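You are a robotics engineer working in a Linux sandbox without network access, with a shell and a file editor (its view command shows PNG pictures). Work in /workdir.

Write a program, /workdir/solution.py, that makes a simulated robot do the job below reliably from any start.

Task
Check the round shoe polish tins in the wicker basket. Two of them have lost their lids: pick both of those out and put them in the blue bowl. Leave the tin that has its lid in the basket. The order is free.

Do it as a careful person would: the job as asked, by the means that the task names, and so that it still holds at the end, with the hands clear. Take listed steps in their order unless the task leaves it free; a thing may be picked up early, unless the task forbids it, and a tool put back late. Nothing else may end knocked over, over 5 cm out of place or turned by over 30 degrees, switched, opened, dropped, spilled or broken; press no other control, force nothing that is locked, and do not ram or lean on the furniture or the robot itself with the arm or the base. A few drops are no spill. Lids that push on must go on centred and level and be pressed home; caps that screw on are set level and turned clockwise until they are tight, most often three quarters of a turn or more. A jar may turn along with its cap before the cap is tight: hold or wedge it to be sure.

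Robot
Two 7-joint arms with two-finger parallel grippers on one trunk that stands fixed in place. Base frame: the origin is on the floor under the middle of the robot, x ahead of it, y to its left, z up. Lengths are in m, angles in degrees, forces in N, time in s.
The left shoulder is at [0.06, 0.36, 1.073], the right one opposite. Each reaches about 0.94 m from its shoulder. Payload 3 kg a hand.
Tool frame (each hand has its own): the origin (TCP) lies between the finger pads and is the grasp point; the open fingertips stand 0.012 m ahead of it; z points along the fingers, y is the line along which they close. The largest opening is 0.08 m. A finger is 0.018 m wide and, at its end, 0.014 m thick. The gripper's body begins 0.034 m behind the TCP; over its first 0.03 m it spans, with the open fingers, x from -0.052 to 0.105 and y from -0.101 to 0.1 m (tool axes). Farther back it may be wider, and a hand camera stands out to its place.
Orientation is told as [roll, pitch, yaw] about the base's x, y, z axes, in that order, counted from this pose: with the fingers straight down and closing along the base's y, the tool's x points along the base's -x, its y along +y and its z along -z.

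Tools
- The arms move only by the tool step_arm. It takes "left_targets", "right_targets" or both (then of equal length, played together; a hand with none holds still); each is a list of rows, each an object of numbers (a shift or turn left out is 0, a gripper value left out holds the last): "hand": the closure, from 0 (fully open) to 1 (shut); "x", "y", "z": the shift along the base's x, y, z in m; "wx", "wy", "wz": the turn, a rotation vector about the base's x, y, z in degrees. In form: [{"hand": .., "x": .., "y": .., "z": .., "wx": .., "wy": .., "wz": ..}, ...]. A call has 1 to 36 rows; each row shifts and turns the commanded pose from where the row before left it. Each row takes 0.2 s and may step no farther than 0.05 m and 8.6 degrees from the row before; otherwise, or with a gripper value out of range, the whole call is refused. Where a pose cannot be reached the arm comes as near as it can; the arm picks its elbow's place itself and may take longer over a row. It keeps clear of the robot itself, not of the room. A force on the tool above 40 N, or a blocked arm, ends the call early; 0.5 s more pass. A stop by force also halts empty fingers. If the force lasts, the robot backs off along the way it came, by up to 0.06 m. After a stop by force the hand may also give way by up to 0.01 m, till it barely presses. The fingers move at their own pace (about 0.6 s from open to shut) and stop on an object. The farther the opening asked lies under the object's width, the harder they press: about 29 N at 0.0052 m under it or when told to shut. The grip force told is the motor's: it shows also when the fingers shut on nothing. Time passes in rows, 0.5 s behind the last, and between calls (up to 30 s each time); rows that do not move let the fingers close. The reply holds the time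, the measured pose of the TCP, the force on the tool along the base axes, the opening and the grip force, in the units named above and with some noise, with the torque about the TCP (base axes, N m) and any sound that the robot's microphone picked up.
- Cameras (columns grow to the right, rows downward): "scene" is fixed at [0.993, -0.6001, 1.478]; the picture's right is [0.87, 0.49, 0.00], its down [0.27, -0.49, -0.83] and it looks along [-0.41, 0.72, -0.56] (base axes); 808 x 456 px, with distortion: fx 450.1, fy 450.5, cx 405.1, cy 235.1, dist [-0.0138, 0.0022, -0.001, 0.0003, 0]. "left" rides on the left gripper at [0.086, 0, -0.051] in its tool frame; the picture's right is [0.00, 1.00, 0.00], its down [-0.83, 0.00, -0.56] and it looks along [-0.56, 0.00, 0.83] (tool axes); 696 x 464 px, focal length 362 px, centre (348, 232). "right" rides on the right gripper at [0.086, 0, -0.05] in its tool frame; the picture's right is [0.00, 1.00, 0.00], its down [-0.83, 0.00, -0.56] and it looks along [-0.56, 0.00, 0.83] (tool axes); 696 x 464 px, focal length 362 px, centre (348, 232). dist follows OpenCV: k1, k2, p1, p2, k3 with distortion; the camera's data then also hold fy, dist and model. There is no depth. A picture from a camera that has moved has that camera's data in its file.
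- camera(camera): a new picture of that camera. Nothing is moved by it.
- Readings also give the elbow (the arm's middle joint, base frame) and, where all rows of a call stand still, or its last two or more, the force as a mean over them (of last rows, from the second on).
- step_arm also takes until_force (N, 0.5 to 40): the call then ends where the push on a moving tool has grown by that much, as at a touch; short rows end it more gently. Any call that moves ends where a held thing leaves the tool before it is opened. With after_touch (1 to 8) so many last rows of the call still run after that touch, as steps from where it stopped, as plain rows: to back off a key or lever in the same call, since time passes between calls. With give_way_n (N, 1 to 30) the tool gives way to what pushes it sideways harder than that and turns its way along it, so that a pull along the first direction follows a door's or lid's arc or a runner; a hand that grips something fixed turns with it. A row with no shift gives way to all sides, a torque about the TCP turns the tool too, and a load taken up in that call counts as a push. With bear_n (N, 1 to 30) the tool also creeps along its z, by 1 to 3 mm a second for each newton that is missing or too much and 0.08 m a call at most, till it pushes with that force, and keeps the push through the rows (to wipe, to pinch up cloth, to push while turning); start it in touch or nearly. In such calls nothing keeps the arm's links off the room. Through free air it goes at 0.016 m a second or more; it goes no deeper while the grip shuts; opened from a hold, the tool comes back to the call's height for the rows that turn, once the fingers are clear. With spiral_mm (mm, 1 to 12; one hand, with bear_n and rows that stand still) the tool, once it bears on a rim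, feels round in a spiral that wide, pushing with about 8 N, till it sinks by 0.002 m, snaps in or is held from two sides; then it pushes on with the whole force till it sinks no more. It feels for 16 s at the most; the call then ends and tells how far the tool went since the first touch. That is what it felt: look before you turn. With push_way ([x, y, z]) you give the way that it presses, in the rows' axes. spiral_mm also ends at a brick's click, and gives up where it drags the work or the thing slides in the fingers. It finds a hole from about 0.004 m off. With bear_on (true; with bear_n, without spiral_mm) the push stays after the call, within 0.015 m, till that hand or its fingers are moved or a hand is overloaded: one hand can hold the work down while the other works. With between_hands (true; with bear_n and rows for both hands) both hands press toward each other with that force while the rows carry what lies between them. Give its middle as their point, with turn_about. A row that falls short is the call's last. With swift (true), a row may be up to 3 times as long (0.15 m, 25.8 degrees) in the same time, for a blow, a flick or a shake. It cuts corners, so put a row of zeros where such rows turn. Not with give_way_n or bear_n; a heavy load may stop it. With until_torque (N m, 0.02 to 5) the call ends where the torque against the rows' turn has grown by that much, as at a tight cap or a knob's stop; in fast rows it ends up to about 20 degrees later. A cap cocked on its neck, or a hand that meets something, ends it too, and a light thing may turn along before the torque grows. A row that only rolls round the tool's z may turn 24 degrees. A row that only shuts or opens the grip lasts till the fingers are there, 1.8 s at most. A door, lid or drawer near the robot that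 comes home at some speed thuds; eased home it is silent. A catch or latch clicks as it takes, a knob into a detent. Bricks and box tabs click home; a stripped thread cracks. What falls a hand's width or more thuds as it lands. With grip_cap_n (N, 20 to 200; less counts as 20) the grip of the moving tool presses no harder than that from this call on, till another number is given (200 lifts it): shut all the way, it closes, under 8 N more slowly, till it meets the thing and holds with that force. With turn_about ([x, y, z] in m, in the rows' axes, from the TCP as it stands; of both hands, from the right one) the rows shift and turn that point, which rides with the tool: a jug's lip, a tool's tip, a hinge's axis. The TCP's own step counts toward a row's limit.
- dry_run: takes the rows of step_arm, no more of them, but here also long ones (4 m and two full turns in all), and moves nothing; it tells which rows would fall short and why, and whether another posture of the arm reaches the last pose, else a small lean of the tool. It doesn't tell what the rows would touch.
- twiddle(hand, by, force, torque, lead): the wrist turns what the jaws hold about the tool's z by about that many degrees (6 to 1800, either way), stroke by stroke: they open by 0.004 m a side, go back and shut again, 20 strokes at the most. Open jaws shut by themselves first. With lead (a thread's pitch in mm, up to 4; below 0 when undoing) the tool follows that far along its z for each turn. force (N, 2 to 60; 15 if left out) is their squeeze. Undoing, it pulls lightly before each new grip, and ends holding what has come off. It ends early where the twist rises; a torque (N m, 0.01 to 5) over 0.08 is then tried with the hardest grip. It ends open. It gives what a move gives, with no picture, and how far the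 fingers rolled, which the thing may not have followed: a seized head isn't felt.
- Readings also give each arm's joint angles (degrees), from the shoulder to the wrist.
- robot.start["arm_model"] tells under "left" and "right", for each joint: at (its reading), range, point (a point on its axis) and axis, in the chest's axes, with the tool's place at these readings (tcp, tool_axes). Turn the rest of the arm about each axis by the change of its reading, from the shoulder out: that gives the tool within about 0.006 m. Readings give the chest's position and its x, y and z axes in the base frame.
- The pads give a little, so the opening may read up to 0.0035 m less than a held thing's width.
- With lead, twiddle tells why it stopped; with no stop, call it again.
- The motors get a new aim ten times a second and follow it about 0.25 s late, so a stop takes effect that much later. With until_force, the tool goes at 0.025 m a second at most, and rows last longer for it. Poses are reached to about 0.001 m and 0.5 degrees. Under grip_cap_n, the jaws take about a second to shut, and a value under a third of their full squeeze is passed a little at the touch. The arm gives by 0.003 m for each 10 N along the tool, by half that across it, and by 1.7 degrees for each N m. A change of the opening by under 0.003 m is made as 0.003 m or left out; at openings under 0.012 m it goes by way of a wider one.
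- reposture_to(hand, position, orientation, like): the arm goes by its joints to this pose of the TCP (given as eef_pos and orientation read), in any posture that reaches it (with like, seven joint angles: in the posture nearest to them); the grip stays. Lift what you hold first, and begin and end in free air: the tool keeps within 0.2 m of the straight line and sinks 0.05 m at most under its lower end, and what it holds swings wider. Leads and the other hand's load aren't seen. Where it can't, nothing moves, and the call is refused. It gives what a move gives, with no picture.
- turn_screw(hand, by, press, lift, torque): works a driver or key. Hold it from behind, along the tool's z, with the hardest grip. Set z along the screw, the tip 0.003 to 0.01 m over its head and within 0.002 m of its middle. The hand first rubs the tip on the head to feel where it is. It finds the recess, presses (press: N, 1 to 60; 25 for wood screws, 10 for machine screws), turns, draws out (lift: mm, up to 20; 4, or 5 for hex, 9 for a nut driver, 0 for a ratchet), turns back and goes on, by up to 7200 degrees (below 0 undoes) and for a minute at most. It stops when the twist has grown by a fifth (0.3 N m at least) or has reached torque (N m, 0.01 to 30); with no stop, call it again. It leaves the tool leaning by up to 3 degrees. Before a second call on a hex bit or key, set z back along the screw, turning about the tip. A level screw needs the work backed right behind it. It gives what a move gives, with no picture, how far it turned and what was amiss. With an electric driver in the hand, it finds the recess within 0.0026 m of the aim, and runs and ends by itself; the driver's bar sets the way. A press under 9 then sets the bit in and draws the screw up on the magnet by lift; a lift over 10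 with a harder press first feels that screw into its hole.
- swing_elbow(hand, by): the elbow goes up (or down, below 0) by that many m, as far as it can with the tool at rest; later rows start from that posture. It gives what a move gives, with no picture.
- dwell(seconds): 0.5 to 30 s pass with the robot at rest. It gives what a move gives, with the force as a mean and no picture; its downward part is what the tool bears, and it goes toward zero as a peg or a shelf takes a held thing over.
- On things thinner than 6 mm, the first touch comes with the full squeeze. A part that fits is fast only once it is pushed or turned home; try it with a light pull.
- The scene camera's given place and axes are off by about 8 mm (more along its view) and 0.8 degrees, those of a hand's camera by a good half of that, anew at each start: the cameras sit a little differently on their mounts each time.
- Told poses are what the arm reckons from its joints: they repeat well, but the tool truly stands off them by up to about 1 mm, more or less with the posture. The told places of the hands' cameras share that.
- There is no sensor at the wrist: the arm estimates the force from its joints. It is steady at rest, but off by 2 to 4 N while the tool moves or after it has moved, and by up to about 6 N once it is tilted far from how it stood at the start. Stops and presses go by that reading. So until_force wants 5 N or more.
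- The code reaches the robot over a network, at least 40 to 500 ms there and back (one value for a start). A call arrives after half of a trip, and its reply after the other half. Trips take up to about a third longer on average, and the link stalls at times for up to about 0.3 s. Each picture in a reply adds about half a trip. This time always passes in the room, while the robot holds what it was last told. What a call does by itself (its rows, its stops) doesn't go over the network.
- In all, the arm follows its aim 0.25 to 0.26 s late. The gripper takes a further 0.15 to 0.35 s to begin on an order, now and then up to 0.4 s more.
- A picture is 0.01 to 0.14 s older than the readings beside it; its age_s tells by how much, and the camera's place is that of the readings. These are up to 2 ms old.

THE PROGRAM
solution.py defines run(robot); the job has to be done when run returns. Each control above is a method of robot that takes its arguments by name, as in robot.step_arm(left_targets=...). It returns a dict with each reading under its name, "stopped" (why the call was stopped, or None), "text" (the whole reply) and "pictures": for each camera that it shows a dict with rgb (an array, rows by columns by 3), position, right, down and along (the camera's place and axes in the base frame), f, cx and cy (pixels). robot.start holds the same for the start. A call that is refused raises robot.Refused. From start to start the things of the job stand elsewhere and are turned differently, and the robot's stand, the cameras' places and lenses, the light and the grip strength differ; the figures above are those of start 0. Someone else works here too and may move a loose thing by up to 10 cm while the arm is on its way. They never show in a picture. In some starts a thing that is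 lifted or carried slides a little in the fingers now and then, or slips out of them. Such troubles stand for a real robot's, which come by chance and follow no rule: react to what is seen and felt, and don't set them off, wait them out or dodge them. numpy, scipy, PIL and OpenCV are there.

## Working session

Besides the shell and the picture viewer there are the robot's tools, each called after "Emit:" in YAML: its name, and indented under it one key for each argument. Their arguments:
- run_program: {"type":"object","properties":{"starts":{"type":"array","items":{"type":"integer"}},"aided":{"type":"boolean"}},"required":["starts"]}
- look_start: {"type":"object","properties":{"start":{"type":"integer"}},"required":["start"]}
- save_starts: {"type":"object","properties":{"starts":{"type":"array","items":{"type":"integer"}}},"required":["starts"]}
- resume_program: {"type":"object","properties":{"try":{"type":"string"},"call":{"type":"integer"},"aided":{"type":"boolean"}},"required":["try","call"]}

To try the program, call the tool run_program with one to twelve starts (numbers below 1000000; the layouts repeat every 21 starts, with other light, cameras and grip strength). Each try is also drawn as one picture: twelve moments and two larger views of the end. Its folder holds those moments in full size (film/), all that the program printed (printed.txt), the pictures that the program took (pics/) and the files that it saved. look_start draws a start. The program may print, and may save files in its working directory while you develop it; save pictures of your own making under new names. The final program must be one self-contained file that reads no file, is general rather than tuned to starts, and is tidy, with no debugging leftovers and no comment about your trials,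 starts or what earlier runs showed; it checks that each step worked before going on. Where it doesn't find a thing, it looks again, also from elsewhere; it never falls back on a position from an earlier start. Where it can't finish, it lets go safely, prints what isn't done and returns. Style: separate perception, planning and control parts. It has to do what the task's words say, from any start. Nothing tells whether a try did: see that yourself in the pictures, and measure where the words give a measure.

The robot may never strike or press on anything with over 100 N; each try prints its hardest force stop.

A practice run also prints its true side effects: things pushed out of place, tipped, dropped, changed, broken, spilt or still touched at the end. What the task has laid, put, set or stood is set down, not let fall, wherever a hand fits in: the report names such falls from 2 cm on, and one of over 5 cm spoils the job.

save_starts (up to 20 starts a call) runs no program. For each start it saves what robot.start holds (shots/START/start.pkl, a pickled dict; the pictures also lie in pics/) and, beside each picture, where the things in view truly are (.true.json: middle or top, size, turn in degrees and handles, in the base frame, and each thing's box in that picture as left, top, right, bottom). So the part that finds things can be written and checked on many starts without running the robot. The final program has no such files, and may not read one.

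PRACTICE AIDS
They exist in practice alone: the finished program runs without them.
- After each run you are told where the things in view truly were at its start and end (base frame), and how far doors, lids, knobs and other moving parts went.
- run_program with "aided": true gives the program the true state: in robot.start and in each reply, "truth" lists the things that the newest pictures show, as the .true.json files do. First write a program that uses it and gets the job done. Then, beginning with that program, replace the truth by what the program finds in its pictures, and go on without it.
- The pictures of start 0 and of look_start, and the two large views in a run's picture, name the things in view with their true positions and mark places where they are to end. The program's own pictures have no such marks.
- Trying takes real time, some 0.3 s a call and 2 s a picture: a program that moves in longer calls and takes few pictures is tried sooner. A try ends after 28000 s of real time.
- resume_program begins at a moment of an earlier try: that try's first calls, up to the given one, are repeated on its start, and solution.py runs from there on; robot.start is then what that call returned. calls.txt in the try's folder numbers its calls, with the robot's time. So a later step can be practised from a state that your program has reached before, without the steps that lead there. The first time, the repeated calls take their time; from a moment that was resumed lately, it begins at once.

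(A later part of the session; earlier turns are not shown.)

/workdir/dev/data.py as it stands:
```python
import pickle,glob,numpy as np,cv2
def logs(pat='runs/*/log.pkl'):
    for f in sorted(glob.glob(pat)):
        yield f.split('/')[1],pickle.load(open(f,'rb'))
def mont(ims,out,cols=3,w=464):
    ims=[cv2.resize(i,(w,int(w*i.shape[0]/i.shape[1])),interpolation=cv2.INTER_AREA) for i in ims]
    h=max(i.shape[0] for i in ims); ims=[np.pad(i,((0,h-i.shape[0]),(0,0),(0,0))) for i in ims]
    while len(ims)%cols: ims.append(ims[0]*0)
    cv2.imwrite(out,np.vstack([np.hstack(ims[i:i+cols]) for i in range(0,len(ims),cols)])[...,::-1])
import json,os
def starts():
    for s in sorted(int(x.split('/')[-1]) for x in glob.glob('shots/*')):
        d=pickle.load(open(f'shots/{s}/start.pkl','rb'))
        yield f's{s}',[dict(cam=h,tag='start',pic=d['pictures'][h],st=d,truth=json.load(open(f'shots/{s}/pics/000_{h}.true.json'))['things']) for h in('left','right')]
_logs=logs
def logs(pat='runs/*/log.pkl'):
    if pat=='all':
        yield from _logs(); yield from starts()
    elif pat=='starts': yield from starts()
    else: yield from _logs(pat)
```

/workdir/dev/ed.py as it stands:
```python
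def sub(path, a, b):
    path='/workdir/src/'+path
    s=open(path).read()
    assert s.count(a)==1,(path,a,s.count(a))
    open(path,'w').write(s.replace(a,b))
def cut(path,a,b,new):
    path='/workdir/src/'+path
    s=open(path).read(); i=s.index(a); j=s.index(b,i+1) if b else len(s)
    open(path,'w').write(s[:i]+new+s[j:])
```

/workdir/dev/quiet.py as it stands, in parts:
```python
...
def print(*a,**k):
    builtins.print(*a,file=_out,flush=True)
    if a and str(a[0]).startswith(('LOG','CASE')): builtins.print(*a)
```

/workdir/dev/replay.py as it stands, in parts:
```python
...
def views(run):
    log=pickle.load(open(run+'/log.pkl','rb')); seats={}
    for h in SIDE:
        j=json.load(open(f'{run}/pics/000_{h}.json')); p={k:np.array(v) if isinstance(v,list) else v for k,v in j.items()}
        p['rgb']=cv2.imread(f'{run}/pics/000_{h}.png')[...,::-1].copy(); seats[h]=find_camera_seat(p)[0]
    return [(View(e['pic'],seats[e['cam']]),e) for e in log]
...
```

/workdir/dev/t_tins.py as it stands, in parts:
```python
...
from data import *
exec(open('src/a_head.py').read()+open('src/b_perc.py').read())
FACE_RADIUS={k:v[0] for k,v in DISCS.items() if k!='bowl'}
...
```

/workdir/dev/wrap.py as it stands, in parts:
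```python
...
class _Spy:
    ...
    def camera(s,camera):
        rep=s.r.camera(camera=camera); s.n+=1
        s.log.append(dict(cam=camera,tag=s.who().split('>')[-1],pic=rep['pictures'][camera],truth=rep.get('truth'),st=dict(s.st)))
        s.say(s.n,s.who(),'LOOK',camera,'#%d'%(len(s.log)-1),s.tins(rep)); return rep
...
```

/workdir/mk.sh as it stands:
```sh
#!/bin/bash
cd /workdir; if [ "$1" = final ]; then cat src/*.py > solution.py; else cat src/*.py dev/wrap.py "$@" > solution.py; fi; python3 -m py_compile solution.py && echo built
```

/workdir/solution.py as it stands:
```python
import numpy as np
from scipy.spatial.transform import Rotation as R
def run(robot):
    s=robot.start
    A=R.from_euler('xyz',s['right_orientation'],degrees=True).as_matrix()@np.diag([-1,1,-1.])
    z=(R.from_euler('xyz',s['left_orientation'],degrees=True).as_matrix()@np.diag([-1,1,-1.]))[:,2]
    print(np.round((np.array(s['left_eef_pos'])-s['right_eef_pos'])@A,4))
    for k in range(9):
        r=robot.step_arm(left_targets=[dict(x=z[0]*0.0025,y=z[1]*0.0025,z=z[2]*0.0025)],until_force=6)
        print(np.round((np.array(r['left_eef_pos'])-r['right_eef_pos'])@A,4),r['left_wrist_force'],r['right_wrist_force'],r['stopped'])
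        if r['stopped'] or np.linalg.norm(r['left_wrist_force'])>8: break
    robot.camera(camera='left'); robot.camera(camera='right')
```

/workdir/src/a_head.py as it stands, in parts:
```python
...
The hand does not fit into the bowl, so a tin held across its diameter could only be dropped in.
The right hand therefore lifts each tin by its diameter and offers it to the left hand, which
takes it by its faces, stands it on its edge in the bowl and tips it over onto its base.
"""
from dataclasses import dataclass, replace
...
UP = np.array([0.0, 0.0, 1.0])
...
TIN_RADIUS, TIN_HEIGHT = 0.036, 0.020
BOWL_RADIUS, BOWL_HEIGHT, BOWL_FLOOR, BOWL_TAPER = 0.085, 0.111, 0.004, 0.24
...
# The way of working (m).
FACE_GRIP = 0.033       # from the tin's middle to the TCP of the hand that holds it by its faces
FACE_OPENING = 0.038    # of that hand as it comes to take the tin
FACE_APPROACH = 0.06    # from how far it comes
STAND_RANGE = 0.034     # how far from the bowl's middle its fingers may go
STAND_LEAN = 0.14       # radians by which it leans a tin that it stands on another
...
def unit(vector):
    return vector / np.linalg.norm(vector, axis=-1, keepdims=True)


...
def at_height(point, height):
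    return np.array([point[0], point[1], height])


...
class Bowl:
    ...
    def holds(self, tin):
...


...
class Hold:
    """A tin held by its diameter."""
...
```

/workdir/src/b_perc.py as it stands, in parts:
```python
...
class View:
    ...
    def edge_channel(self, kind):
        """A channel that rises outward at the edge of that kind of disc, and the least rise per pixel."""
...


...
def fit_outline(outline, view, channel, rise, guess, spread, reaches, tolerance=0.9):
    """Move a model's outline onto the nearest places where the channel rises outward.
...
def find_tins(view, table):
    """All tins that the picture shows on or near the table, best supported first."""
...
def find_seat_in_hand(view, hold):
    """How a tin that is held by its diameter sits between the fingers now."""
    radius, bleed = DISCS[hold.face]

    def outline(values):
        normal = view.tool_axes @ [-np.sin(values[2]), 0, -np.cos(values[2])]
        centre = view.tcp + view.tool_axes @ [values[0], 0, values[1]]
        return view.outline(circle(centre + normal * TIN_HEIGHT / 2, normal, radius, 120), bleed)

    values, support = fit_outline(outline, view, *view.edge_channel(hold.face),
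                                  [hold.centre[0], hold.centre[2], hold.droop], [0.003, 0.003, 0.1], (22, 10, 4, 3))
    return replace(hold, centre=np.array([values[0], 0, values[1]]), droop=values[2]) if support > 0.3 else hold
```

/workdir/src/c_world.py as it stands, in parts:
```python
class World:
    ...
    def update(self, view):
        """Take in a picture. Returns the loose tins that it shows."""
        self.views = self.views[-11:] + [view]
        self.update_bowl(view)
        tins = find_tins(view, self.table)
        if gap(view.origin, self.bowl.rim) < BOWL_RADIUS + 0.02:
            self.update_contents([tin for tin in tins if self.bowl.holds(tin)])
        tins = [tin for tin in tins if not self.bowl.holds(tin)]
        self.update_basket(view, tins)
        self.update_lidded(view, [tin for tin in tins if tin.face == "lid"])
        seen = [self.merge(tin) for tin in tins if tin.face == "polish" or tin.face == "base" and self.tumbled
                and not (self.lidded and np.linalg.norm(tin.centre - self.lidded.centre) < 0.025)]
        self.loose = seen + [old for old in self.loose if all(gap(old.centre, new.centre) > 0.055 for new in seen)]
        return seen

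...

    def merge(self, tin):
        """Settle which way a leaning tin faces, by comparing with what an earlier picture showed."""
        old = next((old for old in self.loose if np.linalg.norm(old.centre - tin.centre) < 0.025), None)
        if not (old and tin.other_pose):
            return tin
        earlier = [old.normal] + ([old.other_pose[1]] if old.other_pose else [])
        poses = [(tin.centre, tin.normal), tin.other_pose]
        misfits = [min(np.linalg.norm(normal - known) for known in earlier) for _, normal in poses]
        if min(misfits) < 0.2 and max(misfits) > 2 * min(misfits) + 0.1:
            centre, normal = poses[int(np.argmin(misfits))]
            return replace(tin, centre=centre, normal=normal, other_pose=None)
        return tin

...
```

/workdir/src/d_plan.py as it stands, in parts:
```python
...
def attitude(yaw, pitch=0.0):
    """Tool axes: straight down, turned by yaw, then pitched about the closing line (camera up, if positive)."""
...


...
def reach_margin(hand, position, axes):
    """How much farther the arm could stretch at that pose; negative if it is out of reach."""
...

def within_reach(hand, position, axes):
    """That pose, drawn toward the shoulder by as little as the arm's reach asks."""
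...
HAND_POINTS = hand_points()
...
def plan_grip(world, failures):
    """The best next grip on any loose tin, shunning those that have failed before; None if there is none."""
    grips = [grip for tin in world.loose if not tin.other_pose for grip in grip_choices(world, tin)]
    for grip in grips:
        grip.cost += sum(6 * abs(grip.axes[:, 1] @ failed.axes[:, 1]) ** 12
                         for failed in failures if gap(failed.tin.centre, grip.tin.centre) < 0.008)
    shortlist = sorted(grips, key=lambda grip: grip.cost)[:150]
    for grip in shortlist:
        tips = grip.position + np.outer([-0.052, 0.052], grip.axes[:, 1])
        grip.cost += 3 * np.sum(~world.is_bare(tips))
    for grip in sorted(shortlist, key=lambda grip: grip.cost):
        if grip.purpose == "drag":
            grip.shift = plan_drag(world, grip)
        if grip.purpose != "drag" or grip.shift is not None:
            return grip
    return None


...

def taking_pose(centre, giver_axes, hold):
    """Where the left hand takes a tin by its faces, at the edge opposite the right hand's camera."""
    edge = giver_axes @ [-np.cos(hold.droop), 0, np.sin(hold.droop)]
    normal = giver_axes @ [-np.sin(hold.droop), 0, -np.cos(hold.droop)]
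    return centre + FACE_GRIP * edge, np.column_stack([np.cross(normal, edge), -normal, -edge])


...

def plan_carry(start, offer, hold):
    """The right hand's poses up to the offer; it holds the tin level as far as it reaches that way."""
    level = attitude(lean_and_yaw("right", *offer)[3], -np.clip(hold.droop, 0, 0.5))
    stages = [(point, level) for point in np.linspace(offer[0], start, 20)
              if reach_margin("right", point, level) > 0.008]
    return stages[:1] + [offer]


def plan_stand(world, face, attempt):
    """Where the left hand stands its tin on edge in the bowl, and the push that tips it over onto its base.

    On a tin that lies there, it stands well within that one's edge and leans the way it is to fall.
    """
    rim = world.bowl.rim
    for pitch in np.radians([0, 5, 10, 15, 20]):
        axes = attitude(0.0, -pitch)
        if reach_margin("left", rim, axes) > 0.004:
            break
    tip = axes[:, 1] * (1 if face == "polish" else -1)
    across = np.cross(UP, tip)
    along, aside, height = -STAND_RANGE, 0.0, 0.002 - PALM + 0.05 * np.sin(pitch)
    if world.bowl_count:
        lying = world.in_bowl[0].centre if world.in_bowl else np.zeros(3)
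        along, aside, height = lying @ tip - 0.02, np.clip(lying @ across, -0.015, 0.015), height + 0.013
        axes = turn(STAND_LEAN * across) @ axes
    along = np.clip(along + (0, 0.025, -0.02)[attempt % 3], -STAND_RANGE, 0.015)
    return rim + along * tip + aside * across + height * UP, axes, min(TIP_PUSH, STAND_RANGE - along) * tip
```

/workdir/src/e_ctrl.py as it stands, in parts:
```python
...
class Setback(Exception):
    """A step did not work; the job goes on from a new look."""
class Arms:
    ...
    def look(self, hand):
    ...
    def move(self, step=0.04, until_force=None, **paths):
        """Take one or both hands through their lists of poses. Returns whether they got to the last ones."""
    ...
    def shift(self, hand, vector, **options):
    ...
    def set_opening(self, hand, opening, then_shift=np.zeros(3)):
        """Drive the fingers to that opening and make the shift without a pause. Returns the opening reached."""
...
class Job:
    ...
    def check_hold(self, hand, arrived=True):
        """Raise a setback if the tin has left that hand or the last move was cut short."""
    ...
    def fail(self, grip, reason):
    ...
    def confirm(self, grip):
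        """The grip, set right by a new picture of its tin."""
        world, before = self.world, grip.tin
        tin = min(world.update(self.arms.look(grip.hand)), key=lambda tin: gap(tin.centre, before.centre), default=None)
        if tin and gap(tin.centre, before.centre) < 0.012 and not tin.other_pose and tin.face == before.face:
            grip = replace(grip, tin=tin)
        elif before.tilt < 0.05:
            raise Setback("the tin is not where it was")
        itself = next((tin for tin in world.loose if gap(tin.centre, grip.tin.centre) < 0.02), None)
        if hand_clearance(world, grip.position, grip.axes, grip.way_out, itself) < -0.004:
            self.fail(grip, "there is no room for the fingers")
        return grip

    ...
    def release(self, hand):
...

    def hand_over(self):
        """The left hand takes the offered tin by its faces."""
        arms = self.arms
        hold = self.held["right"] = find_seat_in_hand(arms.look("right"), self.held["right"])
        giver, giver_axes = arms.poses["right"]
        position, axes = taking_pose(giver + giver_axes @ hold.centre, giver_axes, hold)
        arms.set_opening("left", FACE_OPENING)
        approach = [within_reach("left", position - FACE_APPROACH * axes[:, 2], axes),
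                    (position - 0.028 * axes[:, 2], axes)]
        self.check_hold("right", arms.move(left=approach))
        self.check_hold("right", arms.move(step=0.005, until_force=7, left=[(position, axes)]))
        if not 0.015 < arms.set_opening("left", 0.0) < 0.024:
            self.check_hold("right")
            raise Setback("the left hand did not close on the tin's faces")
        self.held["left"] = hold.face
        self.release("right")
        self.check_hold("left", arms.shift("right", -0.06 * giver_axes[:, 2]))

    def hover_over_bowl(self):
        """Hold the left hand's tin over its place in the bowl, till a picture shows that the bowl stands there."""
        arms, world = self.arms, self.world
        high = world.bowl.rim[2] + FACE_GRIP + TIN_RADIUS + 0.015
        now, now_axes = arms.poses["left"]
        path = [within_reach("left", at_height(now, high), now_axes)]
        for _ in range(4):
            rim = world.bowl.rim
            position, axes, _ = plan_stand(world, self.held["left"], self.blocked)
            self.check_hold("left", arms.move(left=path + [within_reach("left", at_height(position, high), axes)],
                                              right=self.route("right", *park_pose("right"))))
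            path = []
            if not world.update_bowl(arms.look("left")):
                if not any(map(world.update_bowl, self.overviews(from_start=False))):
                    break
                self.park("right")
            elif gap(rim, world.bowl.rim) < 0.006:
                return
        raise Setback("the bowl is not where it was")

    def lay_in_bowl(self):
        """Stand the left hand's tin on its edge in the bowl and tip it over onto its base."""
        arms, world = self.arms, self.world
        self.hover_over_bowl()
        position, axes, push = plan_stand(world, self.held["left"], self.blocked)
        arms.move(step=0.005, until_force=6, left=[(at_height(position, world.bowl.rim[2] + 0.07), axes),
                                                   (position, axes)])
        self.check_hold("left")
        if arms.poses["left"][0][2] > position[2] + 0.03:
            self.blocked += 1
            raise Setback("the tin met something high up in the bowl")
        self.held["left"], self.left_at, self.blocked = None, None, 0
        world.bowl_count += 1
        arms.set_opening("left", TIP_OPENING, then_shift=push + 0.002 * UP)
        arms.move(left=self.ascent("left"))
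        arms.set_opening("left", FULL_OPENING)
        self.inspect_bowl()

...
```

```bash
cd /workdir && cat dev/replay.py dev/ed.py dev/t_conf.py; grep -n "LOOK" runs/016_start21/dev_out.txt | sed -n 18,40p | cut -c1-170; sed -n '/^40 /,/^52 /p' runs/016_start21/dev_out.txt | cut -c1-200
```

```text
import sys,time,pickle; sys.path.insert(0,'dev')
from data import *
exec(''.join(open(f).read() for f in sorted(glob.glob('src/*.py'))))
def views(run):
    log=pickle.load(open(run+'/log.pkl','rb')); seats={}
    for h in SIDE:
        j=json.load(open(f'{run}/pics/000_{h}.json')); p={k:np.array(v) if isinstance(v,list) else v for k,v in j.items()}
        p['rgb']=cv2.imread(f'{run}/pics/000_{h}.png')[...,::-1].copy(); seats[h]=find_camera_seat(p)[0]
    return [(View(e['pic'],seats[e['cam']]),e) for e in log]
if __name__=='__main__':
  for run in sys.argv[1:]:
    w=World(); print(run)
    for i,(v,e) in enumerate(views(run)):
        if i==0: w.measure_table(v); continue
        if e['tag'] not in('look_at','confirm'): continue
        b=w.basket; w.update(v)
        if w.basket is not b: print(' ',i,e['cam'],e['tag'],round(v.tcp[2],2),np.round(w.basket.rim[:2],3),round(np.degrees(w.basket.yaw),1),end=';')
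    print()
def sub(path, a, b):
    path='/workdir/src/'+path
    s=open(path).read()
    assert s.count(a)==1,(path,a,s.count(a))
    open(path,'w').write(s.replace(a,b))
def cut(path,a,b,new):
    path='/workdir/src/'+path
    s=open(path).read(); i=s.index(a); j=s.index(b,i+1) if b else len(s)
    open(path,'w').write(s[:i]+new+s[j:])
from replay import *
from multiprocessing import Pool
def one(run):
    out=[]
    for i,(v,e) in enumerate(views(run)):
        if e['tag'] not in('confirm','look_at') or not e['truth']: continue
        tins=find_tins(v,0.86); T=[t for t in e['truth'] if t['name'].startswith('brown')]
        B=[np.array(t['centre']) for t in e['truth'] if t['name']=='drip bowl']
        for t in T:
            c=np.array(t['centre']); 
            if B and gap(c,B[0])<0.08: continue
            if not v.shows(v.project(circle(c+0.01*UP,UP,0.036))).all(): continue
            m=[x for x in tins if np.linalg.norm(x.centre-c)<0.012 and x.face!='lid']
            out.append((run,i,e['tag'],round(v.tcp[2],2),t['tilt'],m[0].face if m else None,m[0].score if m else 0,gap(m[0].centre,c) if m else 0))
        for x in tins:
            if x.face!='lid' and all(np.linalg.norm(x.centre-t['centre'])>0.015 for t in T): out.append((run,i,'FALSE',x.face,np.round(x.centre,3).tolist(),round(x.score,2),round(np.degrees(x.tilt))))
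        for x in tins:
            if x.face=='lid' and any(gap(x.centre,t['centre'])<0.04 for t in T): out.append((run,i,'FALSE',x.face,np.round(x.centre,3).tolist(),round(x.score,2),round(np.degrees(x.tilt))))
    return out
if __name__=='__main__':
    runs=[r for p in sys.argv[1:] for r in sorted(glob.glob(f'runs/{p}_start*')) if os.path.exists(r+'/log.pkl')]
    R=sum(Pool(os.cpu_count()).map(one,runs),[])
    for r in R:
        if r[2]=='FALSE' or r[6]<0.65 or r[7]>0.004: print(r)
    G=[r for r in R if r[2]!='FALSE']; print(len(G),np.percentile([r[6] for r in G],[1,5,50]),np.percentile([r[7] for r in G],[50,95,100]))
74:69 take>confirm LOOK right #17 [0.791, 0.247, 0.874]/0 [0.777, 0.233, 0.915]/0 [0.797, -0.104, 0.875]/0
81:76 find_next_grip>look_at LOOK right #18 [0.791, 0.247, 0.874]/0 [0.777, 0.233, 0.915]/0 [0.783, -0.097, 0.875]/0
85:79 take>confirm LOOK right #19 [0.791, 0.247, 0.874]/0 [0.777, 0.233, 0.915]/0 [0.783, -0.097, 0.875]/0
87:81 take>confirm LOOK right #20 [0.791, 0.247, 0.874]/0 [0.777, 0.233, 0.915]/0 [0.783, -0.097, 0.875]/0
94:88 find_next_grip>look_at LOOK right #21 [0.791, 0.247, 0.874]/0 [0.777, 0.233, 0.915]/0 [0.784, -0.095, 0.875]/0
97:90 take>confirm LOOK right #22 [0.791, 0.247, 0.874]/0 [0.777, 0.233, 0.915]/0 [0.784, -0.095, 0.875]/0
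99:92 find_next_grip>look_at LOOK right #23 [0.791, 0.247, 0.874]/0 [0.777, 0.233, 0.915]/0 [0.784, -0.095, 0.875]/0
102:94 take>confirm LOOK right #24 [0.791, 0.247, 0.874]/0 [0.777, 0.233, 0.915]/0 [0.784, -0.095, 0.875]/0
104:96 find_next_grip>look_at LOOK right #25 [0.791, 0.247, 0.874]/0 [0.777, 0.233, 0.915]/0 [0.784, -0.095, 0.875]/0
107:98 take>confirm LOOK right #26 [0.791, 0.247, 0.874]/0 [0.777, 0.233, 0.915]/0 [0.784, -0.095, 0.875]/0
109:100 find_next_grip>look_at LOOK right #27 [0.791, 0.247, 0.874]/0 [0.777, 0.233, 0.915]/0 [0.784, -0.095, 0.875]/0
112:102 take>confirm LOOK right #28 [0.791, 0.247, 0.874]/0 [0.777, 0.233, 0.915]/0 [0.784, -0.095, 0.875]/0
114:104 find_next_grip>look_at LOOK right #29 [0.791, 0.247, 0.874]/0 [0.777, 0.233, 0.915]/0 [0.784, -0.095, 0.875]/0
117:106 take>confirm LOOK right #30 [0.791, 0.247, 0.874]/0 [0.777, 0.233, 0.915]/0 [0.784, -0.095, 0.875]/0
119:108 find_next_grip>look_at LOOK right #31 [0.791, 0.247, 0.874]/0 [0.777, 0.233, 0.915]/0 [0.784, -0.095, 0.875]/0
122:110 take>confirm LOOK right #32 [0.791, 0.247, 0.874]/0 [0.777, 0.233, 0.915]/0 [0.784, -0.095, 0.875]/0
124:112 find_next_grip>look_at LOOK right #33 [0.791, 0.247, 0.874]/0 [0.777, 0.233, 0.915]/0 [0.784, -0.095, 0.875]/0
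127:114 take>confirm LOOK right #34 [0.791, 0.247, 0.874]/0 [0.777, 0.233, 0.915]/0 [0.784, -0.095, 0.875]/0
129:116 find_next_grip>look_at LOOK right #35 [0.791, 0.247, 0.874]/0 [0.777, 0.233, 0.915]/0 [0.784, -0.095, 0.875]/0
132:118 take>confirm LOOK right #36 [0.791, 0.247, 0.874]/0 [0.777, 0.233, 0.915]/0 [0.784, -0.095, 0.875]/0
134:120 find_next_grip>look_at LOOK right #37 [0.791, 0.247, 0.874]/0 [0.777, 0.233, 0.915]/0 [0.784, -0.095, 0.875]/0
137:122 take>confirm LOOK right #38 [0.791, 0.247, 0.874]/0 [0.777, 0.233, 0.915]/0 [0.784, -0.095, 0.875]/0
139:124 find_next_grip>look_at LOOK right #39 [0.791, 0.247, 0.874]/0 [0.777, 0.233, 0.915]/0 [0.784, -0.095, 0.875]/0
40 t92 offer R 17 [0.7463, 0.2019, 1.0313] [0, -45, 70] w 0.0701 F [-2, -3, 0] 
41 hand_over LOOK right #11 [0.791, 0.247, 0.874]/0 [0.777, 0.233, 0.915]/0 [0.748, 0.21, 1.029]/45
42 t95 hand_over L 1 [0.4787, 0.3998, 1.2034] [0, 0, 0] w 0.0379 F [-1, -1, -1] 
43 t98 hand_over L 10 [0.7619, 0.2489, 1.0756] [-44, 0, -20] w 0.0379 F [-2, -1, 0] 
44 t100 hand_over L 6 [0.7572, 0.2339, 1.0561] [-44, 0, -20] w 0.0382 F [1, 4, 3] 
45 t101 hand_over L 1 [0.7583, 0.2364, 1.0561] [-44, 0, -20] w 0.0 F [1, 7, 3] 
46 t103 recover>free_hands L 1 [0.7572, 0.2329, 1.0565] [-44, 0, -20] w 0.0379 F [-1, 1, 4] 
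47 t104 recover>free_hands L 2 [0.7703, 0.2715, 1.0968] [-44, 0, -20] w 0.0379 F [-2, 0, 1] 
48 t106 recover>free_hands L 1 [0.7701, 0.2718, 1.0978] [-44, 0, -20] w 0.0799 F [-3, -1, 0] 
49 t109 recover>park L 9 [0.4811, 0.4003, 1.2034] [0, 0, 0] w 0.0799 F [0, -2, 0] 
50 t113 recover>set_down R 13 [0.8036, -0.1009, 0.9355] [0, 0, 34] w 0.0617 F [-2, 0, 0] 
51 t116 recover>set_down R 12 [0.8038, -0.1, 0.8949] [0, 0, 35] w 0.0617 F [-1, 0, 0] stopped in row 11 (right hand): the force on the tool changed by as mu
52 t117 recover>set_down>release R 1 [0.8038, -0.1, 0.895] [0, 0, 35] w 0.0797 F [-1, 0, 0] 
```

```bash
cd /workdir && cat > /tmp/g.py <<'E'
import sys; sys.path.insert(0,'dev')
from replay import *
V=views('runs/016_start21')
for i in (21,22,23,24):
    v,e=V[i]; print(i,e['tag'],[(t.face,np.round(t.centre,4).tolist(),round(t.score,2),round(np.degrees(t.tilt))) for t in find_tins(v,0.86)])
E
python3 /tmp/g.py; python3 dev/show.py 016_start21:11,21,22 2>&1 | tail -3; cat dev/show.py
```

```text
21 look_at [('polish', [0.784, -0.0956, 0.8759], 0.9, 0), ('lid', [0.7838, -0.2309, 0.8747], 0.62, 0)]
22 confirm [('base', [0.7844, -0.0955, 0.8715], 0.85, 0), ('lid', [0.7811, -0.2297, 0.8756], 0.42, 0)]
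23 look_at [('polish', [0.7844, -0.0955, 0.876], 0.9, 0), ('lid', [0.7845, -0.2308, 0.8749], 0.6, 0)]
24 confirm [('base', [0.7843, -0.0955, 0.872], 0.85, 0), ('lid', [0.7808, -0.2298, 0.8754], 0.36, 0)]
from replay import *
ims=[]
for a in sys.argv[1:]:
    run,idx=a.split(':'); V=views('runs/'+run)
    for i in map(int,idx.split(',')):
        v,e=V[i]; im=e['pic']['rgb'].copy()
        for t in find_tins(v,0.86):
            for p in v.project(circle(t.centre+t.normal*0.01,t.normal,DISCS[t.face][0],40)): cv2.circle(im,tuple(np.round(p).astype(int)),2,{'polish':(0,255,0),'base':(255,0,0),'lid':(0,128,255)}[t.face],-1)
        cv2.putText(im,f'{run} {i}',(5,22),0,0.7,(255,255,0),2); ims.append(im)
mont(ims,'/tmp/m.png')
```

View /tmp/m.png

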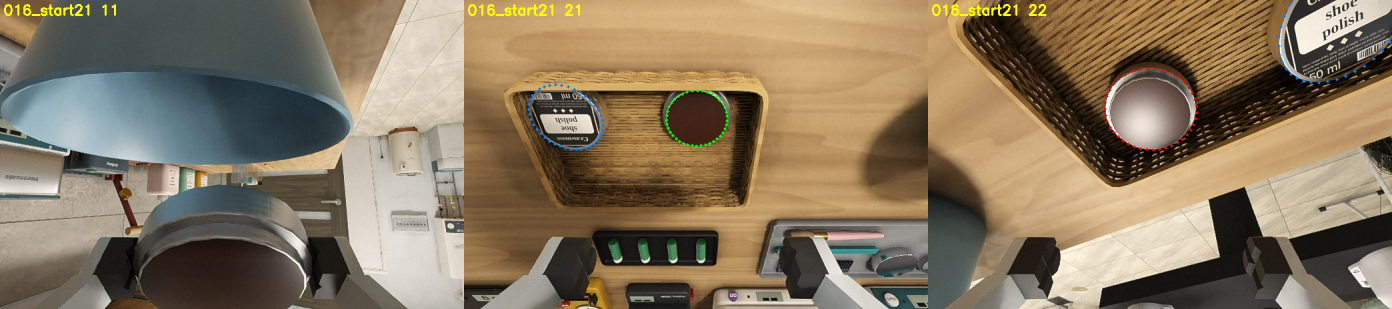

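```bash
cd /workdir && rm -rf src_v2 && cp -r src src_v2 && cat > /tmp/e.py <<'E'
import sys; sys.path.insert(0,'dev')
from ed import *
sub('c_world.py','''        tins = [tin for tin in tins if not self.bowl.holds(tin)]
''','''        tins = [self.without_glare(tin) for tin in tins if not self.bowl.holds(tin)]
''')
sub('c_world.py','''    def merge(self, tin):
        """Settle which way a leaning tin faces, by comparing with what an earlier picture showed."""
        old = next((old for old in self.loose if np.linalg.norm(old.centre - tin.centre) < 0.025), None)
''','''    def known_as(self, tin):
        return next((old for old in self.loose if np.linalg.norm(old.centre - tin.centre) < 0.025), None)

    def without_glare(self, tin):
        """Polish that mirrors a lamp looks like metal, so a tin that has shown its polish keeps that face."""
        old = self.known_as(tin)
        if old and old.face == "polish" and tin.face != "polish":
            return replace(old, centre=at_height(tin.centre, old.centre[2]))
        return tin

    def merge(self, tin):
        """Settle which way a leaning tin faces, by comparing with what an earlier picture showed."""
        old = self.known_as(tin)
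''')
sub('d_plan.py','''        grip.cost += sum(6 * abs(grip.axes[:, 1] @ failed.axes[:, 1]) ** 12
                         for failed in failures if gap(failed.tin.centre, grip.tin.centre) < 0.008)
''','''        for failed in failures:
            if gap(failed.tin.centre, grip.tin.centre) < 0.008:
                same_side, same_line, _ = np.sum(grip.axes * failed.axes, 0)
                grip.cost += 3 * max(same_side, 0) ** 12 + 3 * same_line ** 12
''')
sub('e_ctrl.py','''        if tin and gap(tin.centre, before.centre) < 0.012 and not tin.other_pose and tin.face == before.face:
            grip = replace(grip, tin=tin)
        elif before.tilt < 0.05:
            raise Setback("the tin is not where it was")
''','''        if tin and gap(tin.centre, before.centre) < 0.012 and not tin.other_pose:
            grip = replace(grip, tin=tin)
        elif before.tilt < 0.05:
            self.fail(grip, "the tin is not where it was")
''')
E
python3 /tmp/e.py && cat > /tmp/r.py <<'E'
import sys; sys.path.insert(0,'dev')
from replay import *
hold=Hold('polish',np.array([0.0,0,0.004]),0.0)
for y in np.arange(-0.25,0.31,0.05):
    row=[]
    for yaw in (50,60,70,80,90,100,110,120):
        axes=attitude(np.radians(yaw),-np.radians(45)); taker,ta=taking_pose(np.zeros(3),axes,hold)
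        best=0
        for x in np.arange(0.5,0.95,0.005):
            c=np.array([x,y,1.0])
            if min(reach_margin('right',c-axes@hold.centre,axes),reach_margin('left',c+taker,ta),reach_margin('left',c+taker-0.04*ta[:,2],ta)+0.006)>0.012: best=x
        row.append(round(best,3))
    print(round(y,2),row)
for s in range(20):
    import json
    fs=sorted(glob.glob(f'shots/{s}/pics/*scene*.true.json'))
    if not fs: continue
    T=json.load(open(fs[0])); T=T if isinstance(T,list) else T.get('things',T)
    print(s,[(t['name'][:6],t.get('centre') or t.get('middle'),t.get('turn')) for t in T if t['name'] in('drip bowl','welcome basket')])
E
python3 /tmp/r.py
```

```text
-0.25 [np.float64(0.565), np.float64(0.605), np.float64(0.64), np.float64(0.67), np.float64(0.7), np.float64(0.72), np.float64(0.74), np.float64(0.75)]
-0.2 [np.float64(0.595), np.float64(0.635), np.float64(0.67), np.float64(0.705), np.float64(0.73), np.float64(0.755), np.float64(0.775), np.float64(0.76)]
-0.15 [np.float64(0.625), np.float64(0.665), np.float64(0.7), np.float64(0.73), np.float64(0.76), np.float64(0.785), np.float64(0.785), np.float64(0.755)]
-0.1 [np.float64(0.645), np.float64(0.685), np.float64(0.72), np.float64(0.755), np.float64(0.78), np.float64(0.805), np.float64(0.78), np.float64(0.75)]
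-0.05 [np.float64(0.665), np.float64(0.7), np.float64(0.74), np.float64(0.77), np.float64(0.8), np.float64(0.8), np.float64(0.77), np.float64(0.74)]
-0.0 [np.float64(0.675), np.float64(0.715), np.float64(0.75), np.float64(0.785), np.float64(0.81), np.float64(0.785), np.float64(0.76), np.float64(0.73)]
0.05 [np.float64(0.69), np.float64(0.725), np.float64(0.76), np.float64(0.795), np.float64(0.795), np.float64(0.77), np.float64(0.745), np.float64(0.715)]
0.1 [np.float64(0.695), np.float64(0.73), np.float64(0.765), np.float64(0.795), np.float64(0.775), np.float64(0.75), np.float64(0.725), np.float64(0.695)]
0.15 [np.float64(0.7), np.float64(0.73), np.float64(0.77), np.float64(0.77), np.float64(0.75), np.float64(0.725), np.float64(0.7), np.float64(0.67)]
0.2 [np.float64(0.695), np.float64(0.73), np.float64(0.755), np.float64(0.74), np.float64(0.72), np.float64(0.695), np.float64(0.67), np.float64(0.64)]
0.25 [np.float64(0.695), np.float64(0.725), np.float64(0.72), np.float64(0.705), np.float64(0.685), np.float64(0.66), np.float64(0.635), np.float64(0.605)]
0.3 [np.float64(0.685), np.float64(0.68), np.float64(0.675), np.float64(0.66), np.float64(0.64), np.float64(0.62), np.float64(0.59), np.float64(0.56)]
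0 [('drip b', [0.777, 0.233, 0.915], None)]
1 [('drip b', [0.71, 0.133, 0.915], None), ('welcom', [0.747, -0.2, 0.882], None)]
2 [('drip b', [0.703, 0.18, 0.915], None), ('welcom', [0.703, -0.1, 0.882], None)]
3 [('drip b', [0.719, 0.239, 0.915], None), ('welcom', [0.712, -0.1, 0.882], None)]
4 [('drip b', [0.739, 0.24, 0.915], None), ('welcom', [0.715, -0.2, 0.882], None)]
5 [('drip b', [0.766, 0.262, 0.915], None), ('welcom', [0.784, -0.15, 0.882], None)]
6 [('drip b', [0.726, 0.294, 0.915], None), ('welcom', [0.711, -0.15, 0.882], None)]
7 [('drip b', [0.665, 0.192, 0.915], None), ('welcom', [0.66, -0.2, 0.882], None)]
8 [('drip b', [0.684, 0.259, 0.915], None), ('welcom', [0.693, -0.15, 0.882], None)]
9 [('drip b', [0.685, 0.358, 0.915], None), ('welcom', [0.73, -0.16, 0.882], None)]
10 [('drip b', [0.685, 0.148, 0.915], None)]
11 [('drip b', [0.774, 0.241, 0.915], None)]
12 [('drip b', [0.733, 0.118, 0.915], None), ('welcom', [0.762, -0.15, 0.882], None)]
13 [('drip b', [0.75, 0.218, 0.915], None)]
14 [('drip b', [0.723, 0.238, 0.915], None)]
15 [('drip b', [0.723, 0.263, 0.915], None)]
16 [('drip b', [0.687, 0.306, 0.915], None)]
17 [('drip b', [0.689, 0.235, 0.915], None), ('welcom', [0.69, -0.2, 0.882], None)]
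18 [('drip b', [0.799, 0.132, 0.915], None)]
19 [('drip b', [0.68, 0.152, 0.915], None)]
```

```bash
cd /workdir && cat > /tmp/e.py <<'E'
import sys; sys.path.insert(0,'dev')
from ed import *
sub('a_head.py','''FACE_GRIP = 0.033       # from the tin's middle to the TCP of the hand that holds it by its faces
FACE_OPENING = 0.038    # of that hand as it comes to take the tin
FACE_APPROACH = 0.06    # from how far it comes
''','''FACE_GRIP = 0.025       # from the tin's middle to the TCP of the hand that holds it by its faces
FACE_OPENING = 0.038    # of that hand as it comes to take the tin
FACE_APPROACH = 0.08    # from how far it comes
FACE_WAIT = 0.04        # where it waits for a last look at the tin
HANDS_APART = 0.022     # how near its TCP may come to the other hand's
''')
sub('a_head.py','''The right hand therefore lifts each tin by its diameter and offers it to the left hand, which
takes it by its faces, stands it on its edge in the bowl and tips it over onto its base.
''','''The right hand therefore lifts each tin by its diameter and offers it over the basket to the left
hand, which takes it by its faces, stands it on its edge in the bowl and tips it over onto its base.
''')
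cut('b_perc.py','''    values, support = fit_outline(outline, view, *view.edge_channel(hold.face),''','''    return replace(hold, centre''','''    guesses = hold.centre[::2] - np.outer([0, 0.006, 0.012], view.tool_axes[2, ::2])   # it may have slid down
    values, support = max((fit_outline(outline, view, *view.edge_channel(hold.face), [*guess, hold.droop],
                                       [0.003, 0.003, 0.1], (22, 10, 4, 3)) for guess in guesses),
                          key=lambda fit: fit[1])
''')
cut('d_plan.py','def taking_pose(','def plan_carry(','''def taking_path(giver, giver_axes, hold, distances):
    """The left hand's poses at these distances from its grip on a tin's faces, opposite the right hand's camera."""
    edge = giver_axes @ [-np.cos(hold.droop), 0, np.sin(hold.droop)]
    normal = giver_axes @ [-np.sin(hold.droop), 0, -np.cos(hold.droop)]
    position = giver + giver_axes @ hold.centre + max(FACE_GRIP, hold.centre[0] + HANDS_APART) * edge
    axes = np.column_stack([np.cross(normal, edge), -normal, -edge])
    return [(position + distance * edge, axes) for distance in distances]


def plan_offer(world, hold):
    """The right hand's pose for the handover: over the basket, which catches a tin that slips, as both arms reach."""
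    best, best_cost = None, np.inf
    toward = unit(at_height([0.6, 0.1], 0) - world.basket.rim * [1, 1, 0])
    for yaw, lean in product(np.radians(np.arange(70, 121, 10)), np.radians([45, 55])):
        axes = attitude(yaw, -lean)
        giver = -axes @ hold.centre
        takers = taking_path(giver, axes, hold, (0, FACE_WAIT))
        lowest = min(-0.04, *((position[2] + HAND_POINTS @ own[2]).min() for position, own in [(giver, axes)] + takers))
        for distance in np.arange(0, 0.3, 0.01):
            centre = at_height(world.basket.rim + distance * toward, world.bowl.rim[2] + 0.012 - lowest)
            if (reach_margin("right", centre + giver, axes) > 0.012
                    and all(reach_margin("left", centre + position, own) > 0.015 for position, own in takers)):
                cost = max(distance, 0.025) + 0.03 * abs(yaw - np.pi / 2) + 0.15 * abs(lean - np.pi / 4 - hold.droop)
                if cost < best_cost:
                    best, best_cost = (centre + giver, axes), cost
                break
    return best


''')
sub('d_plan.py','''np.clip(lying @ across, -0.015, 0.015), height + 0.013''','''np.clip(lying @ across, -0.015, 0.015), height + 0.012''')
sub('d_plan.py','''def plan_stand(world, face, attempt):''','''def height_of_contents(world):
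    """How high the things in the bowl reach; a tin that was not seen there may stand on its edge."""
    tops = [world.bowl.rim[2] + tin.centre[2] + tin.half_height for tin in world.in_bowl]
    return max(tops, default=world.table + BOWL_FLOOR + 2 * TIN_RADIUS * bool(world.bowl_count))


def plan_stand(world, face, attempt):''')
cut('e_ctrl.py','    def hand_over(self):','    def hover_over_bowl','''    def come_for_tin(self, distances, **options):
        """Move the left hand along its way to the offered tin. Returns whether it got there."""
        path = taking_path(*self.arms.poses["right"], self.held["right"], distances)
        arrived = self.arms.move(left=[within_reach("left", *pose) for pose in path], **options)
        self.check_hold("right")
        return arrived

    def hand_over(self):
        """The left hand takes the offered tin by its faces, after a look at how it sits in the right hand."""
        arms = self.arms
        for approach in ([FACE_APPROACH], [], []):
            arms.set_opening("left", FACE_OPENING)
            self.check_hold("right", self.come_for_tin(approach + [FACE_WAIT]))
            self.held["right"] = find_seat_in_hand(arms.look("right"), self.held["right"])
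            if (self.come_for_tin([FACE_WAIT - 0.01, 0], step=0.005, until_force=7)
                    and 0.015 < arms.set_opening("left", 0.0) < 0.024):
                self.held["left"] = self.held["right"].face
                self.release("right")
                self.check_hold("left", arms.shift("right", -FACE_APPROACH * arms.poses["right"][1][:, 2]))
                return
        raise Setback("the left hand did not close on the tin's faces")

''')
sub('e_ctrl.py','''FACE_GRIP + TIN_RADIUS + 0.015
''','''FACE_GRIP + TIN_RADIUS + 0.023
''')
sub('e_ctrl.py','''        arms.move(step=0.005, until_force=6, left=[(at_height(position, world.bowl.rim[2] + 0.07), axes),
                                                   (position, axes)])
        self.check_hold("left")
''','''        clear = max(position[2] + 0.015, height_of_contents(world) + FACE_GRIP + TIN_RADIUS + 0.025)
        if arms.move(step=0.02, left=[(at_height(position, world.bowl.rim[2] + 0.07), axes),
                                      (at_height(position, clear), axes)]):
            arms.move(step=0.005, until_force=6, left=[(position, axes)])
        self.check_hold("left")
''')
sub('e_ctrl.py','push + 0.002 * UP','push + 0.003 * UP')
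E
python3 /tmp/e.py && cat > dev/t_seat.py <<'E'
from replay import *
for run in [r for p in sys.argv[1:] for r in sorted(glob.glob(f'runs/{p}_start*')) if os.path.exists(r+'/log.pkl')]:
    for i,(v,e) in enumerate(views(run)):
        if e['tag']!='hand_over' or not e['truth']: continue
        t=min((t for t in e['truth'] if t['name'].startswith('brown')),key=lambda t:np.linalg.norm(t['centre']-v.tcp))
        true=(t['centre']-v.tcp)@v.tool_axes
        h0=Hold('base' if t['tilt']>90 else 'polish',np.array([0,0,0.004]),0.0); t0=time.time(); h=find_seat_in_hand(v,h0)
        print(run[5:],i,h.face,np.round(true*1000,1),'err',np.round((h.centre-true)*1000,1),'droop',round(np.degrees(h.droop)),t['tilt'],'FALLBACK' if h is h0 else '',round(time.time()-t0,2))
E
python3 dev/t_seat.py 014 016
```

```text
014_start1 8 polish [ 0.4 -0.   5.4] err [-0.4  0.  -2. ] droop 0 45  0.02
014_start1 35 base [ 0.7 -0.3  4.9] err [-0.7  0.3 -0.9] droop 0 135 FALLBACK 0.02
014_start11 5 polish [ 0.5 -1.   4.5] err [-1.4  1.  -0.4] droop -1 45  0.02
014_start11 11 polish [ 1.1 -0.1  5.1] err [-1.6  0.1 -0.9] droop -1 45  0.02
014_start15 5 polish [ 2.5 -0.2  5.1] err [-2.6  0.2 -1.6] droop -1 45  0.02
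014_start15 11 polish [ 1.2 -0.5  5.4] err [-2.1  0.5 -1.3] droop -1 45  0.02
014_start16 11 polish [1.6 0.  5.7] err [-0.9 -0.  -0.5] droop -1 45  0.02
014_start16 23 polish [3.4 0.  8. ] err [-0.7 -0.  -0.1] droop 0 45  0.02
014_start17 11 polish [2.  0.  5.4] err [-2.2 -0.  -1.6] droop 0 45  0.03
014_start17 20 polish [-0.6  0.   5. ] err [-1.  -0.  -1.4] droop 0 45  0.03
014_start19 8 polish [0.6 0.9 5.4] err [-0.8 -0.9 -1.3] droop 0 44  0.02
014_start19 14 polish [-5.1  1.2  4.9] err [ 5.1 -1.2 -0.9] droop 0 44 FALLBACK 0.02
014_start2 5 polish [1.  0.5 4.5] err [-0.5 -0.5 -1.4] droop -1 45  0.02
014_start2 11 polish [-0.6  0.2  4.7] err [ 0.3 -0.2 -1. ] droop -1 45  0.02
014_start9 8 polish [1.6 0.7 5.9] err [-2.  -0.7 -1.7] droop 0 45  0.02
014_start9 14 polish [ 1.7 -0.4  4.6] err [-2.3  0.4 -1.1] droop -1 45  0.02
016_start1 14 polish [0.3 0.4 5.8] err [-0.4 -0.4 -1.4] droop 0 45  0.02
016_start1 26 polish [-5.9  0.1  4.5] err [ 5.9 -0.1 -0.5] droop 0 45 FALLBACK 0.02
016_start10 5 polish [ 1.5 -0.1  4.4] err [-2.   0.1 -1.2] droop 0 45  0.02
016_start10 11 polish [1.9 0.2 5.2] err [-1.9 -0.2 -1.2] droop 0 45 FALLBACK 0.02
016_start135 8 polish [0.2 1.  5.2] err [-0.8 -1.  -1. ] droop -1 45  0.02
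016_start135 20 polish [0.6 1.  4.3] err [-0.2 -1.  -0.9] droop -1 44  0.02
016_start16 5 polish [1.3 0.8 3.5] err [-1.4 -0.8  0.3] droop -1 45  0.02
016_start16 10 polish [3.1 0.1 6.3] err [-0.9 -0.1 -0.2] droop 0 45  0.02
016_start21 5 polish [1.6 0.  7.4] err [-2.  -0.  -1.4] droop -1 45  0.02
016_start21 11 polish [-3.8  0.4  7. ] err [-1.8 -0.4 -1.8] droop 0 45  0.02
016_start30 8 polish [1.3 1.  6. ] err [-1.4 -1.  -2.1] droop -1 45  0.02
016_start30 17 polish [-3.5  1.  10.7] err [-1.2 -1.  -1.2] droop 6 47  0.02
016_start42 5 polish [1.2 0.3 5.5] err [-2.1 -0.3 -1.4] droop -1 45  0.02
016_start42 11 polish [-4.5  0.1  7.9] err [-2.1 -0.1 -1.8] droop 1 43  0.02
016_start93 17 polish [ 0.7 -0.4 10.3] err [-1.2  0.4 -1.3] droop 0 45  0.02
016_start93 29 polish [ 5.3 -0.8  9.4] err [-1.7  0.8 -0.5] droop 0 44  0.02
```

```bash
cd /workdir && python3 dev/show.py 016_start10:11 014_start1:35 014_start19:14
```

```text
(no output)
```

View /tmp/m.png

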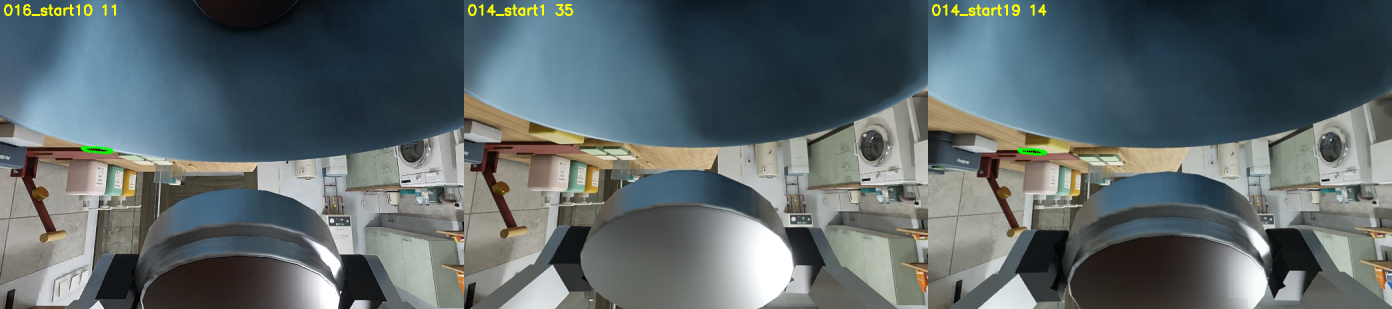

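```bash
cd /workdir && ./mk.sh
```

```text
built
```

Emit:
run_program:
  starts: [0,1,7,18]
  aided: true

```text
start 0: the program ran to its end; ended at 203 s after 90 calls; force stops 0; side effects: none; picture: runs/019_start0/film.png
truly, at the start (base frame, m): brown shoe polish tin middle [0.806, -0.095, 0.875], turned -90.0 degrees; drip bowl middle [0.777, 0.233, 0.915], turned 155.0 degrees; brown shoe polish tin middle [0.839, -0.17, 0.875], turned -90.0 degrees; black shoe polish tin lid middle [0.783, -0.228, 0.883], turned -90.0 degrees; black shoe polish tin middle [0.783, -0.228, 0.875], turned -90.0 degrees
truly, at the end (base frame, m): brown shoe polish tin middle [0.784, 0.21, 0.894], turned -57.0 degrees; drip bowl middle [0.777, 0.233, 0.915], turned 155.0 degrees; brown shoe polish tin middle [0.78, 0.222, 0.874], turned -33.0 degrees
truly, parts that move: ultrasonic cleaner start button slides from 0 (shut) to 2 (open) mm: -0 at the start, -0 to -0 on the way, -0 at the end; ultrasonic cleaner timer turns from 0 (shut) to 120 (open) degrees: 0 at the start, 0 to 0 on the way, 0 at the end; battery tester spring contact slides from 0 (shut) to 2 (open) mm: -0 at the start, -0 to -0 on the way, -0 at the end; UV steriliser start button slides from 0 (shut) to 2 (open) mm: -0 at the start, -0 to -0 on the way, -0 at the end; battery charger switch turns from -7 (shut) to 7 (open) degrees: -7 at the start, -7 to -7 on the way, -7 at the end; battery charger spring contact slides from 0 (shut) to 2 (open) mm: -0 at the start, -0 to -0 on the way, -0 at the end
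Trying again: the tin is not where it was.
Trying again: the tin is not where it was.
Trying again: the tin is not where it was.
Trying again: the tin is not where it was.
Done: both lidless tins are in the bowl.

start 1: the program ran to its end; ended at 116 s after 63 calls; force stops 0; side effects: none; picture: runs/019_start1/film.png
truly, at the start (base frame, m): brown shoe polish tin middle [0.732, -0.145, 0.875], turned -90.0 degrees; drip bowl middle [0.71, 0.133, 0.915], turned 79.0 degrees; brown shoe polish tin middle [0.765, -0.22, 0.875], turned -90.0 degrees; black shoe polish tin lid middle [0.709, -0.278, 0.883], turned -90.0 degrees; black shoe polish tin middle [0.709, -0.278, 0.875], turned -90.0 degrees; welcome basket middle [0.747, -0.2, 0.882], turned -90.0 degrees
truly, at the end (base frame, m): brown shoe polish tin middle [0.718, 0.126, 0.874], turned 33.0 degrees; drip bowl middle [0.71, 0.133, 0.915], turned 79.0 degrees; brown shoe polish tin middle [0.72, 0.114, 0.894], turned -11.0 degrees; black shoe polish tin lid middle [0.709, -0.278, 0.883], turned -90.0 degrees; black shoe polish tin middle [0.709, -0.278, 0.875], turned -90.0 degrees
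truly, parts that move: battery charger switch turns from -7 (shut) to 7 (open) degrees: -7 at the start, -7 to -7 on the way, -7 at the end; UV steriliser start button slides from 0 (shut) to 2 (open) mm: -0 at the start, -0 to -0 on the way, -0 at the end
Done: both lidless tins are in the bowl.

start 7: the program ran to its end; ended at 139 s after 69 calls; force stops 0; side effects: none; picture: runs/019_start7/film.png
truly, at the start (base frame, m): brown shoe polish tin middle [0.645, -0.145, 0.875], turned -90.0 degrees; drip bowl middle [0.665, 0.192, 0.915], turned 79.0 degrees; brown shoe polish tin middle [0.678, -0.22, 0.875], turned -90.0 degrees; make-up brush middle [0.827, 0.07, 0.872], turned -2.0 degrees; tap aerator middle [0.835, 0.25, 0.872], turned -90.0 degrees; cleaning tray middle [0.875, 0.15, 0.867], turned -90.0 degrees; toothbrush middle [0.87, 0.07, 0.873], turned -90.0 degrees; gold ring middle [0.835, 0.3, 0.868], turned -90.0 degrees; black shoe polish tin lid middle [0.622, -0.278, 0.883], turned -90.0 degrees; shower rose middle [0.9, 0.195, 0.872], turned -90.0 degrees; black shoe polish tin middle [0.622, -0.278, 0.875], turned -90.0 degrees; comb middle [0.92, 0.065, 0.867], turned -90.0 degrees; bangle middle [0.905, 0.28, 0.868], turned -90.0 degrees; welcome basket middle [0.66, -0.2, 0.882], turned -90.0 degrees
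truly, at the end (base frame, m): brown shoe polish tin middle [0.668, 0.197, 0.894], turned -66.0 degrees; drip bowl middle [0.666, 0.192, 0.915], turned 79.0 degrees; brown shoe polish tin middle [0.669, 0.2, 0.874], turned -29.0 degrees; black shoe polish tin lid middle [0.622, -0.278, 0.883], turned -90.0 degrees; black shoe polish tin middle [0.622, -0.278, 0.875], turned -90.0 degrees; welcome basket middle [0.66, -0.2, 0.882], turned -90.0 degrees
Trying again: the tin is not where it was.
Done: both lidless tins are in the bowl.

start 18: the program ran to its end; ended at 131 s after 67 calls; force stops 0; side effects: none; picture: runs/019_start18/film.png
truly, at the start (base frame, m): brown shoe polish tin middle [0.815, -0.173, 0.875], turned -90.0 degrees; drip bowl middle [0.799, 0.132, 0.915], turned -52.0 degrees; brown shoe polish tin middle [0.848, -0.248, 0.875], turned -90.0 degrees
truly, at the end (base frame, m): brown shoe polish tin middle [0.817, 0.143, 0.874], turned 10.0 degrees; drip bowl middle [0.801, 0.133, 0.915], turned -51.0 degrees; brown shoe polish tin middle [0.813, 0.117, 0.894], turned -9.0 degrees; medicine cabinet middle code dial middle [0.497, -0.791, 1.24], turned to 0.0 degrees (shut 0.0, open 240.0); medicine cabinet right code dial middle [0.419, -0.791, 1.24], turned to 0.0 degrees (shut 0.0, open 60.0); medicine cabinet left code dial middle [0.575, -0.791, 1.24], turned to 0.0 degrees (shut 0.0, open 120.0); medicine cabinet door middle [0.501, -0.803, 1.385], turned to 0.0 degrees (shut 0.0, open 95.0)
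truly, parts that move: medicine cabinet middle code dial turns from 0 (shut) to 240 (open) degrees: 0 at the start, 0 to 0 on the way, 0 at the end; medicine cabinet right code dial turns from 0 (shut) to 60 (open) degrees: 0 at the start, 0 to 0 on the way, 0 at the end; medicine cabinet left code dial turns from 0 (shut) to 120 (open) degrees: 0 at the start, 0 to 0 on the way, 0 at the end; medicine cabinet door turns from 0 (shut) to 95 (open) degrees: 0 at the start, 0 to 0 on the way, 0 at the end; battery tester spring contact slides from 0 (shut) to 2 (open) mm: -0 at the start, -0 to -0 on the way, -0 at the end; UV steriliser start button slides from 0 (shut) to 2 (open) mm: -0 at the start, -0 to -0 on the way, -0 at the end; ultrasonic cleaner start button slides from 0 (shut) to 2 (open) mm: -0 at the start, -0 to -0 on the way, -0 at the end; battery charger switch turns from -7 (shut) to 7 (open) degrees: -7 at the start, -7 to -7 on the way, -7 at the end
Trying again: a hand was stopped on its way.
Trying again: a hand was stopped on its way.
Done: both lidless tins are in the bowl.
```

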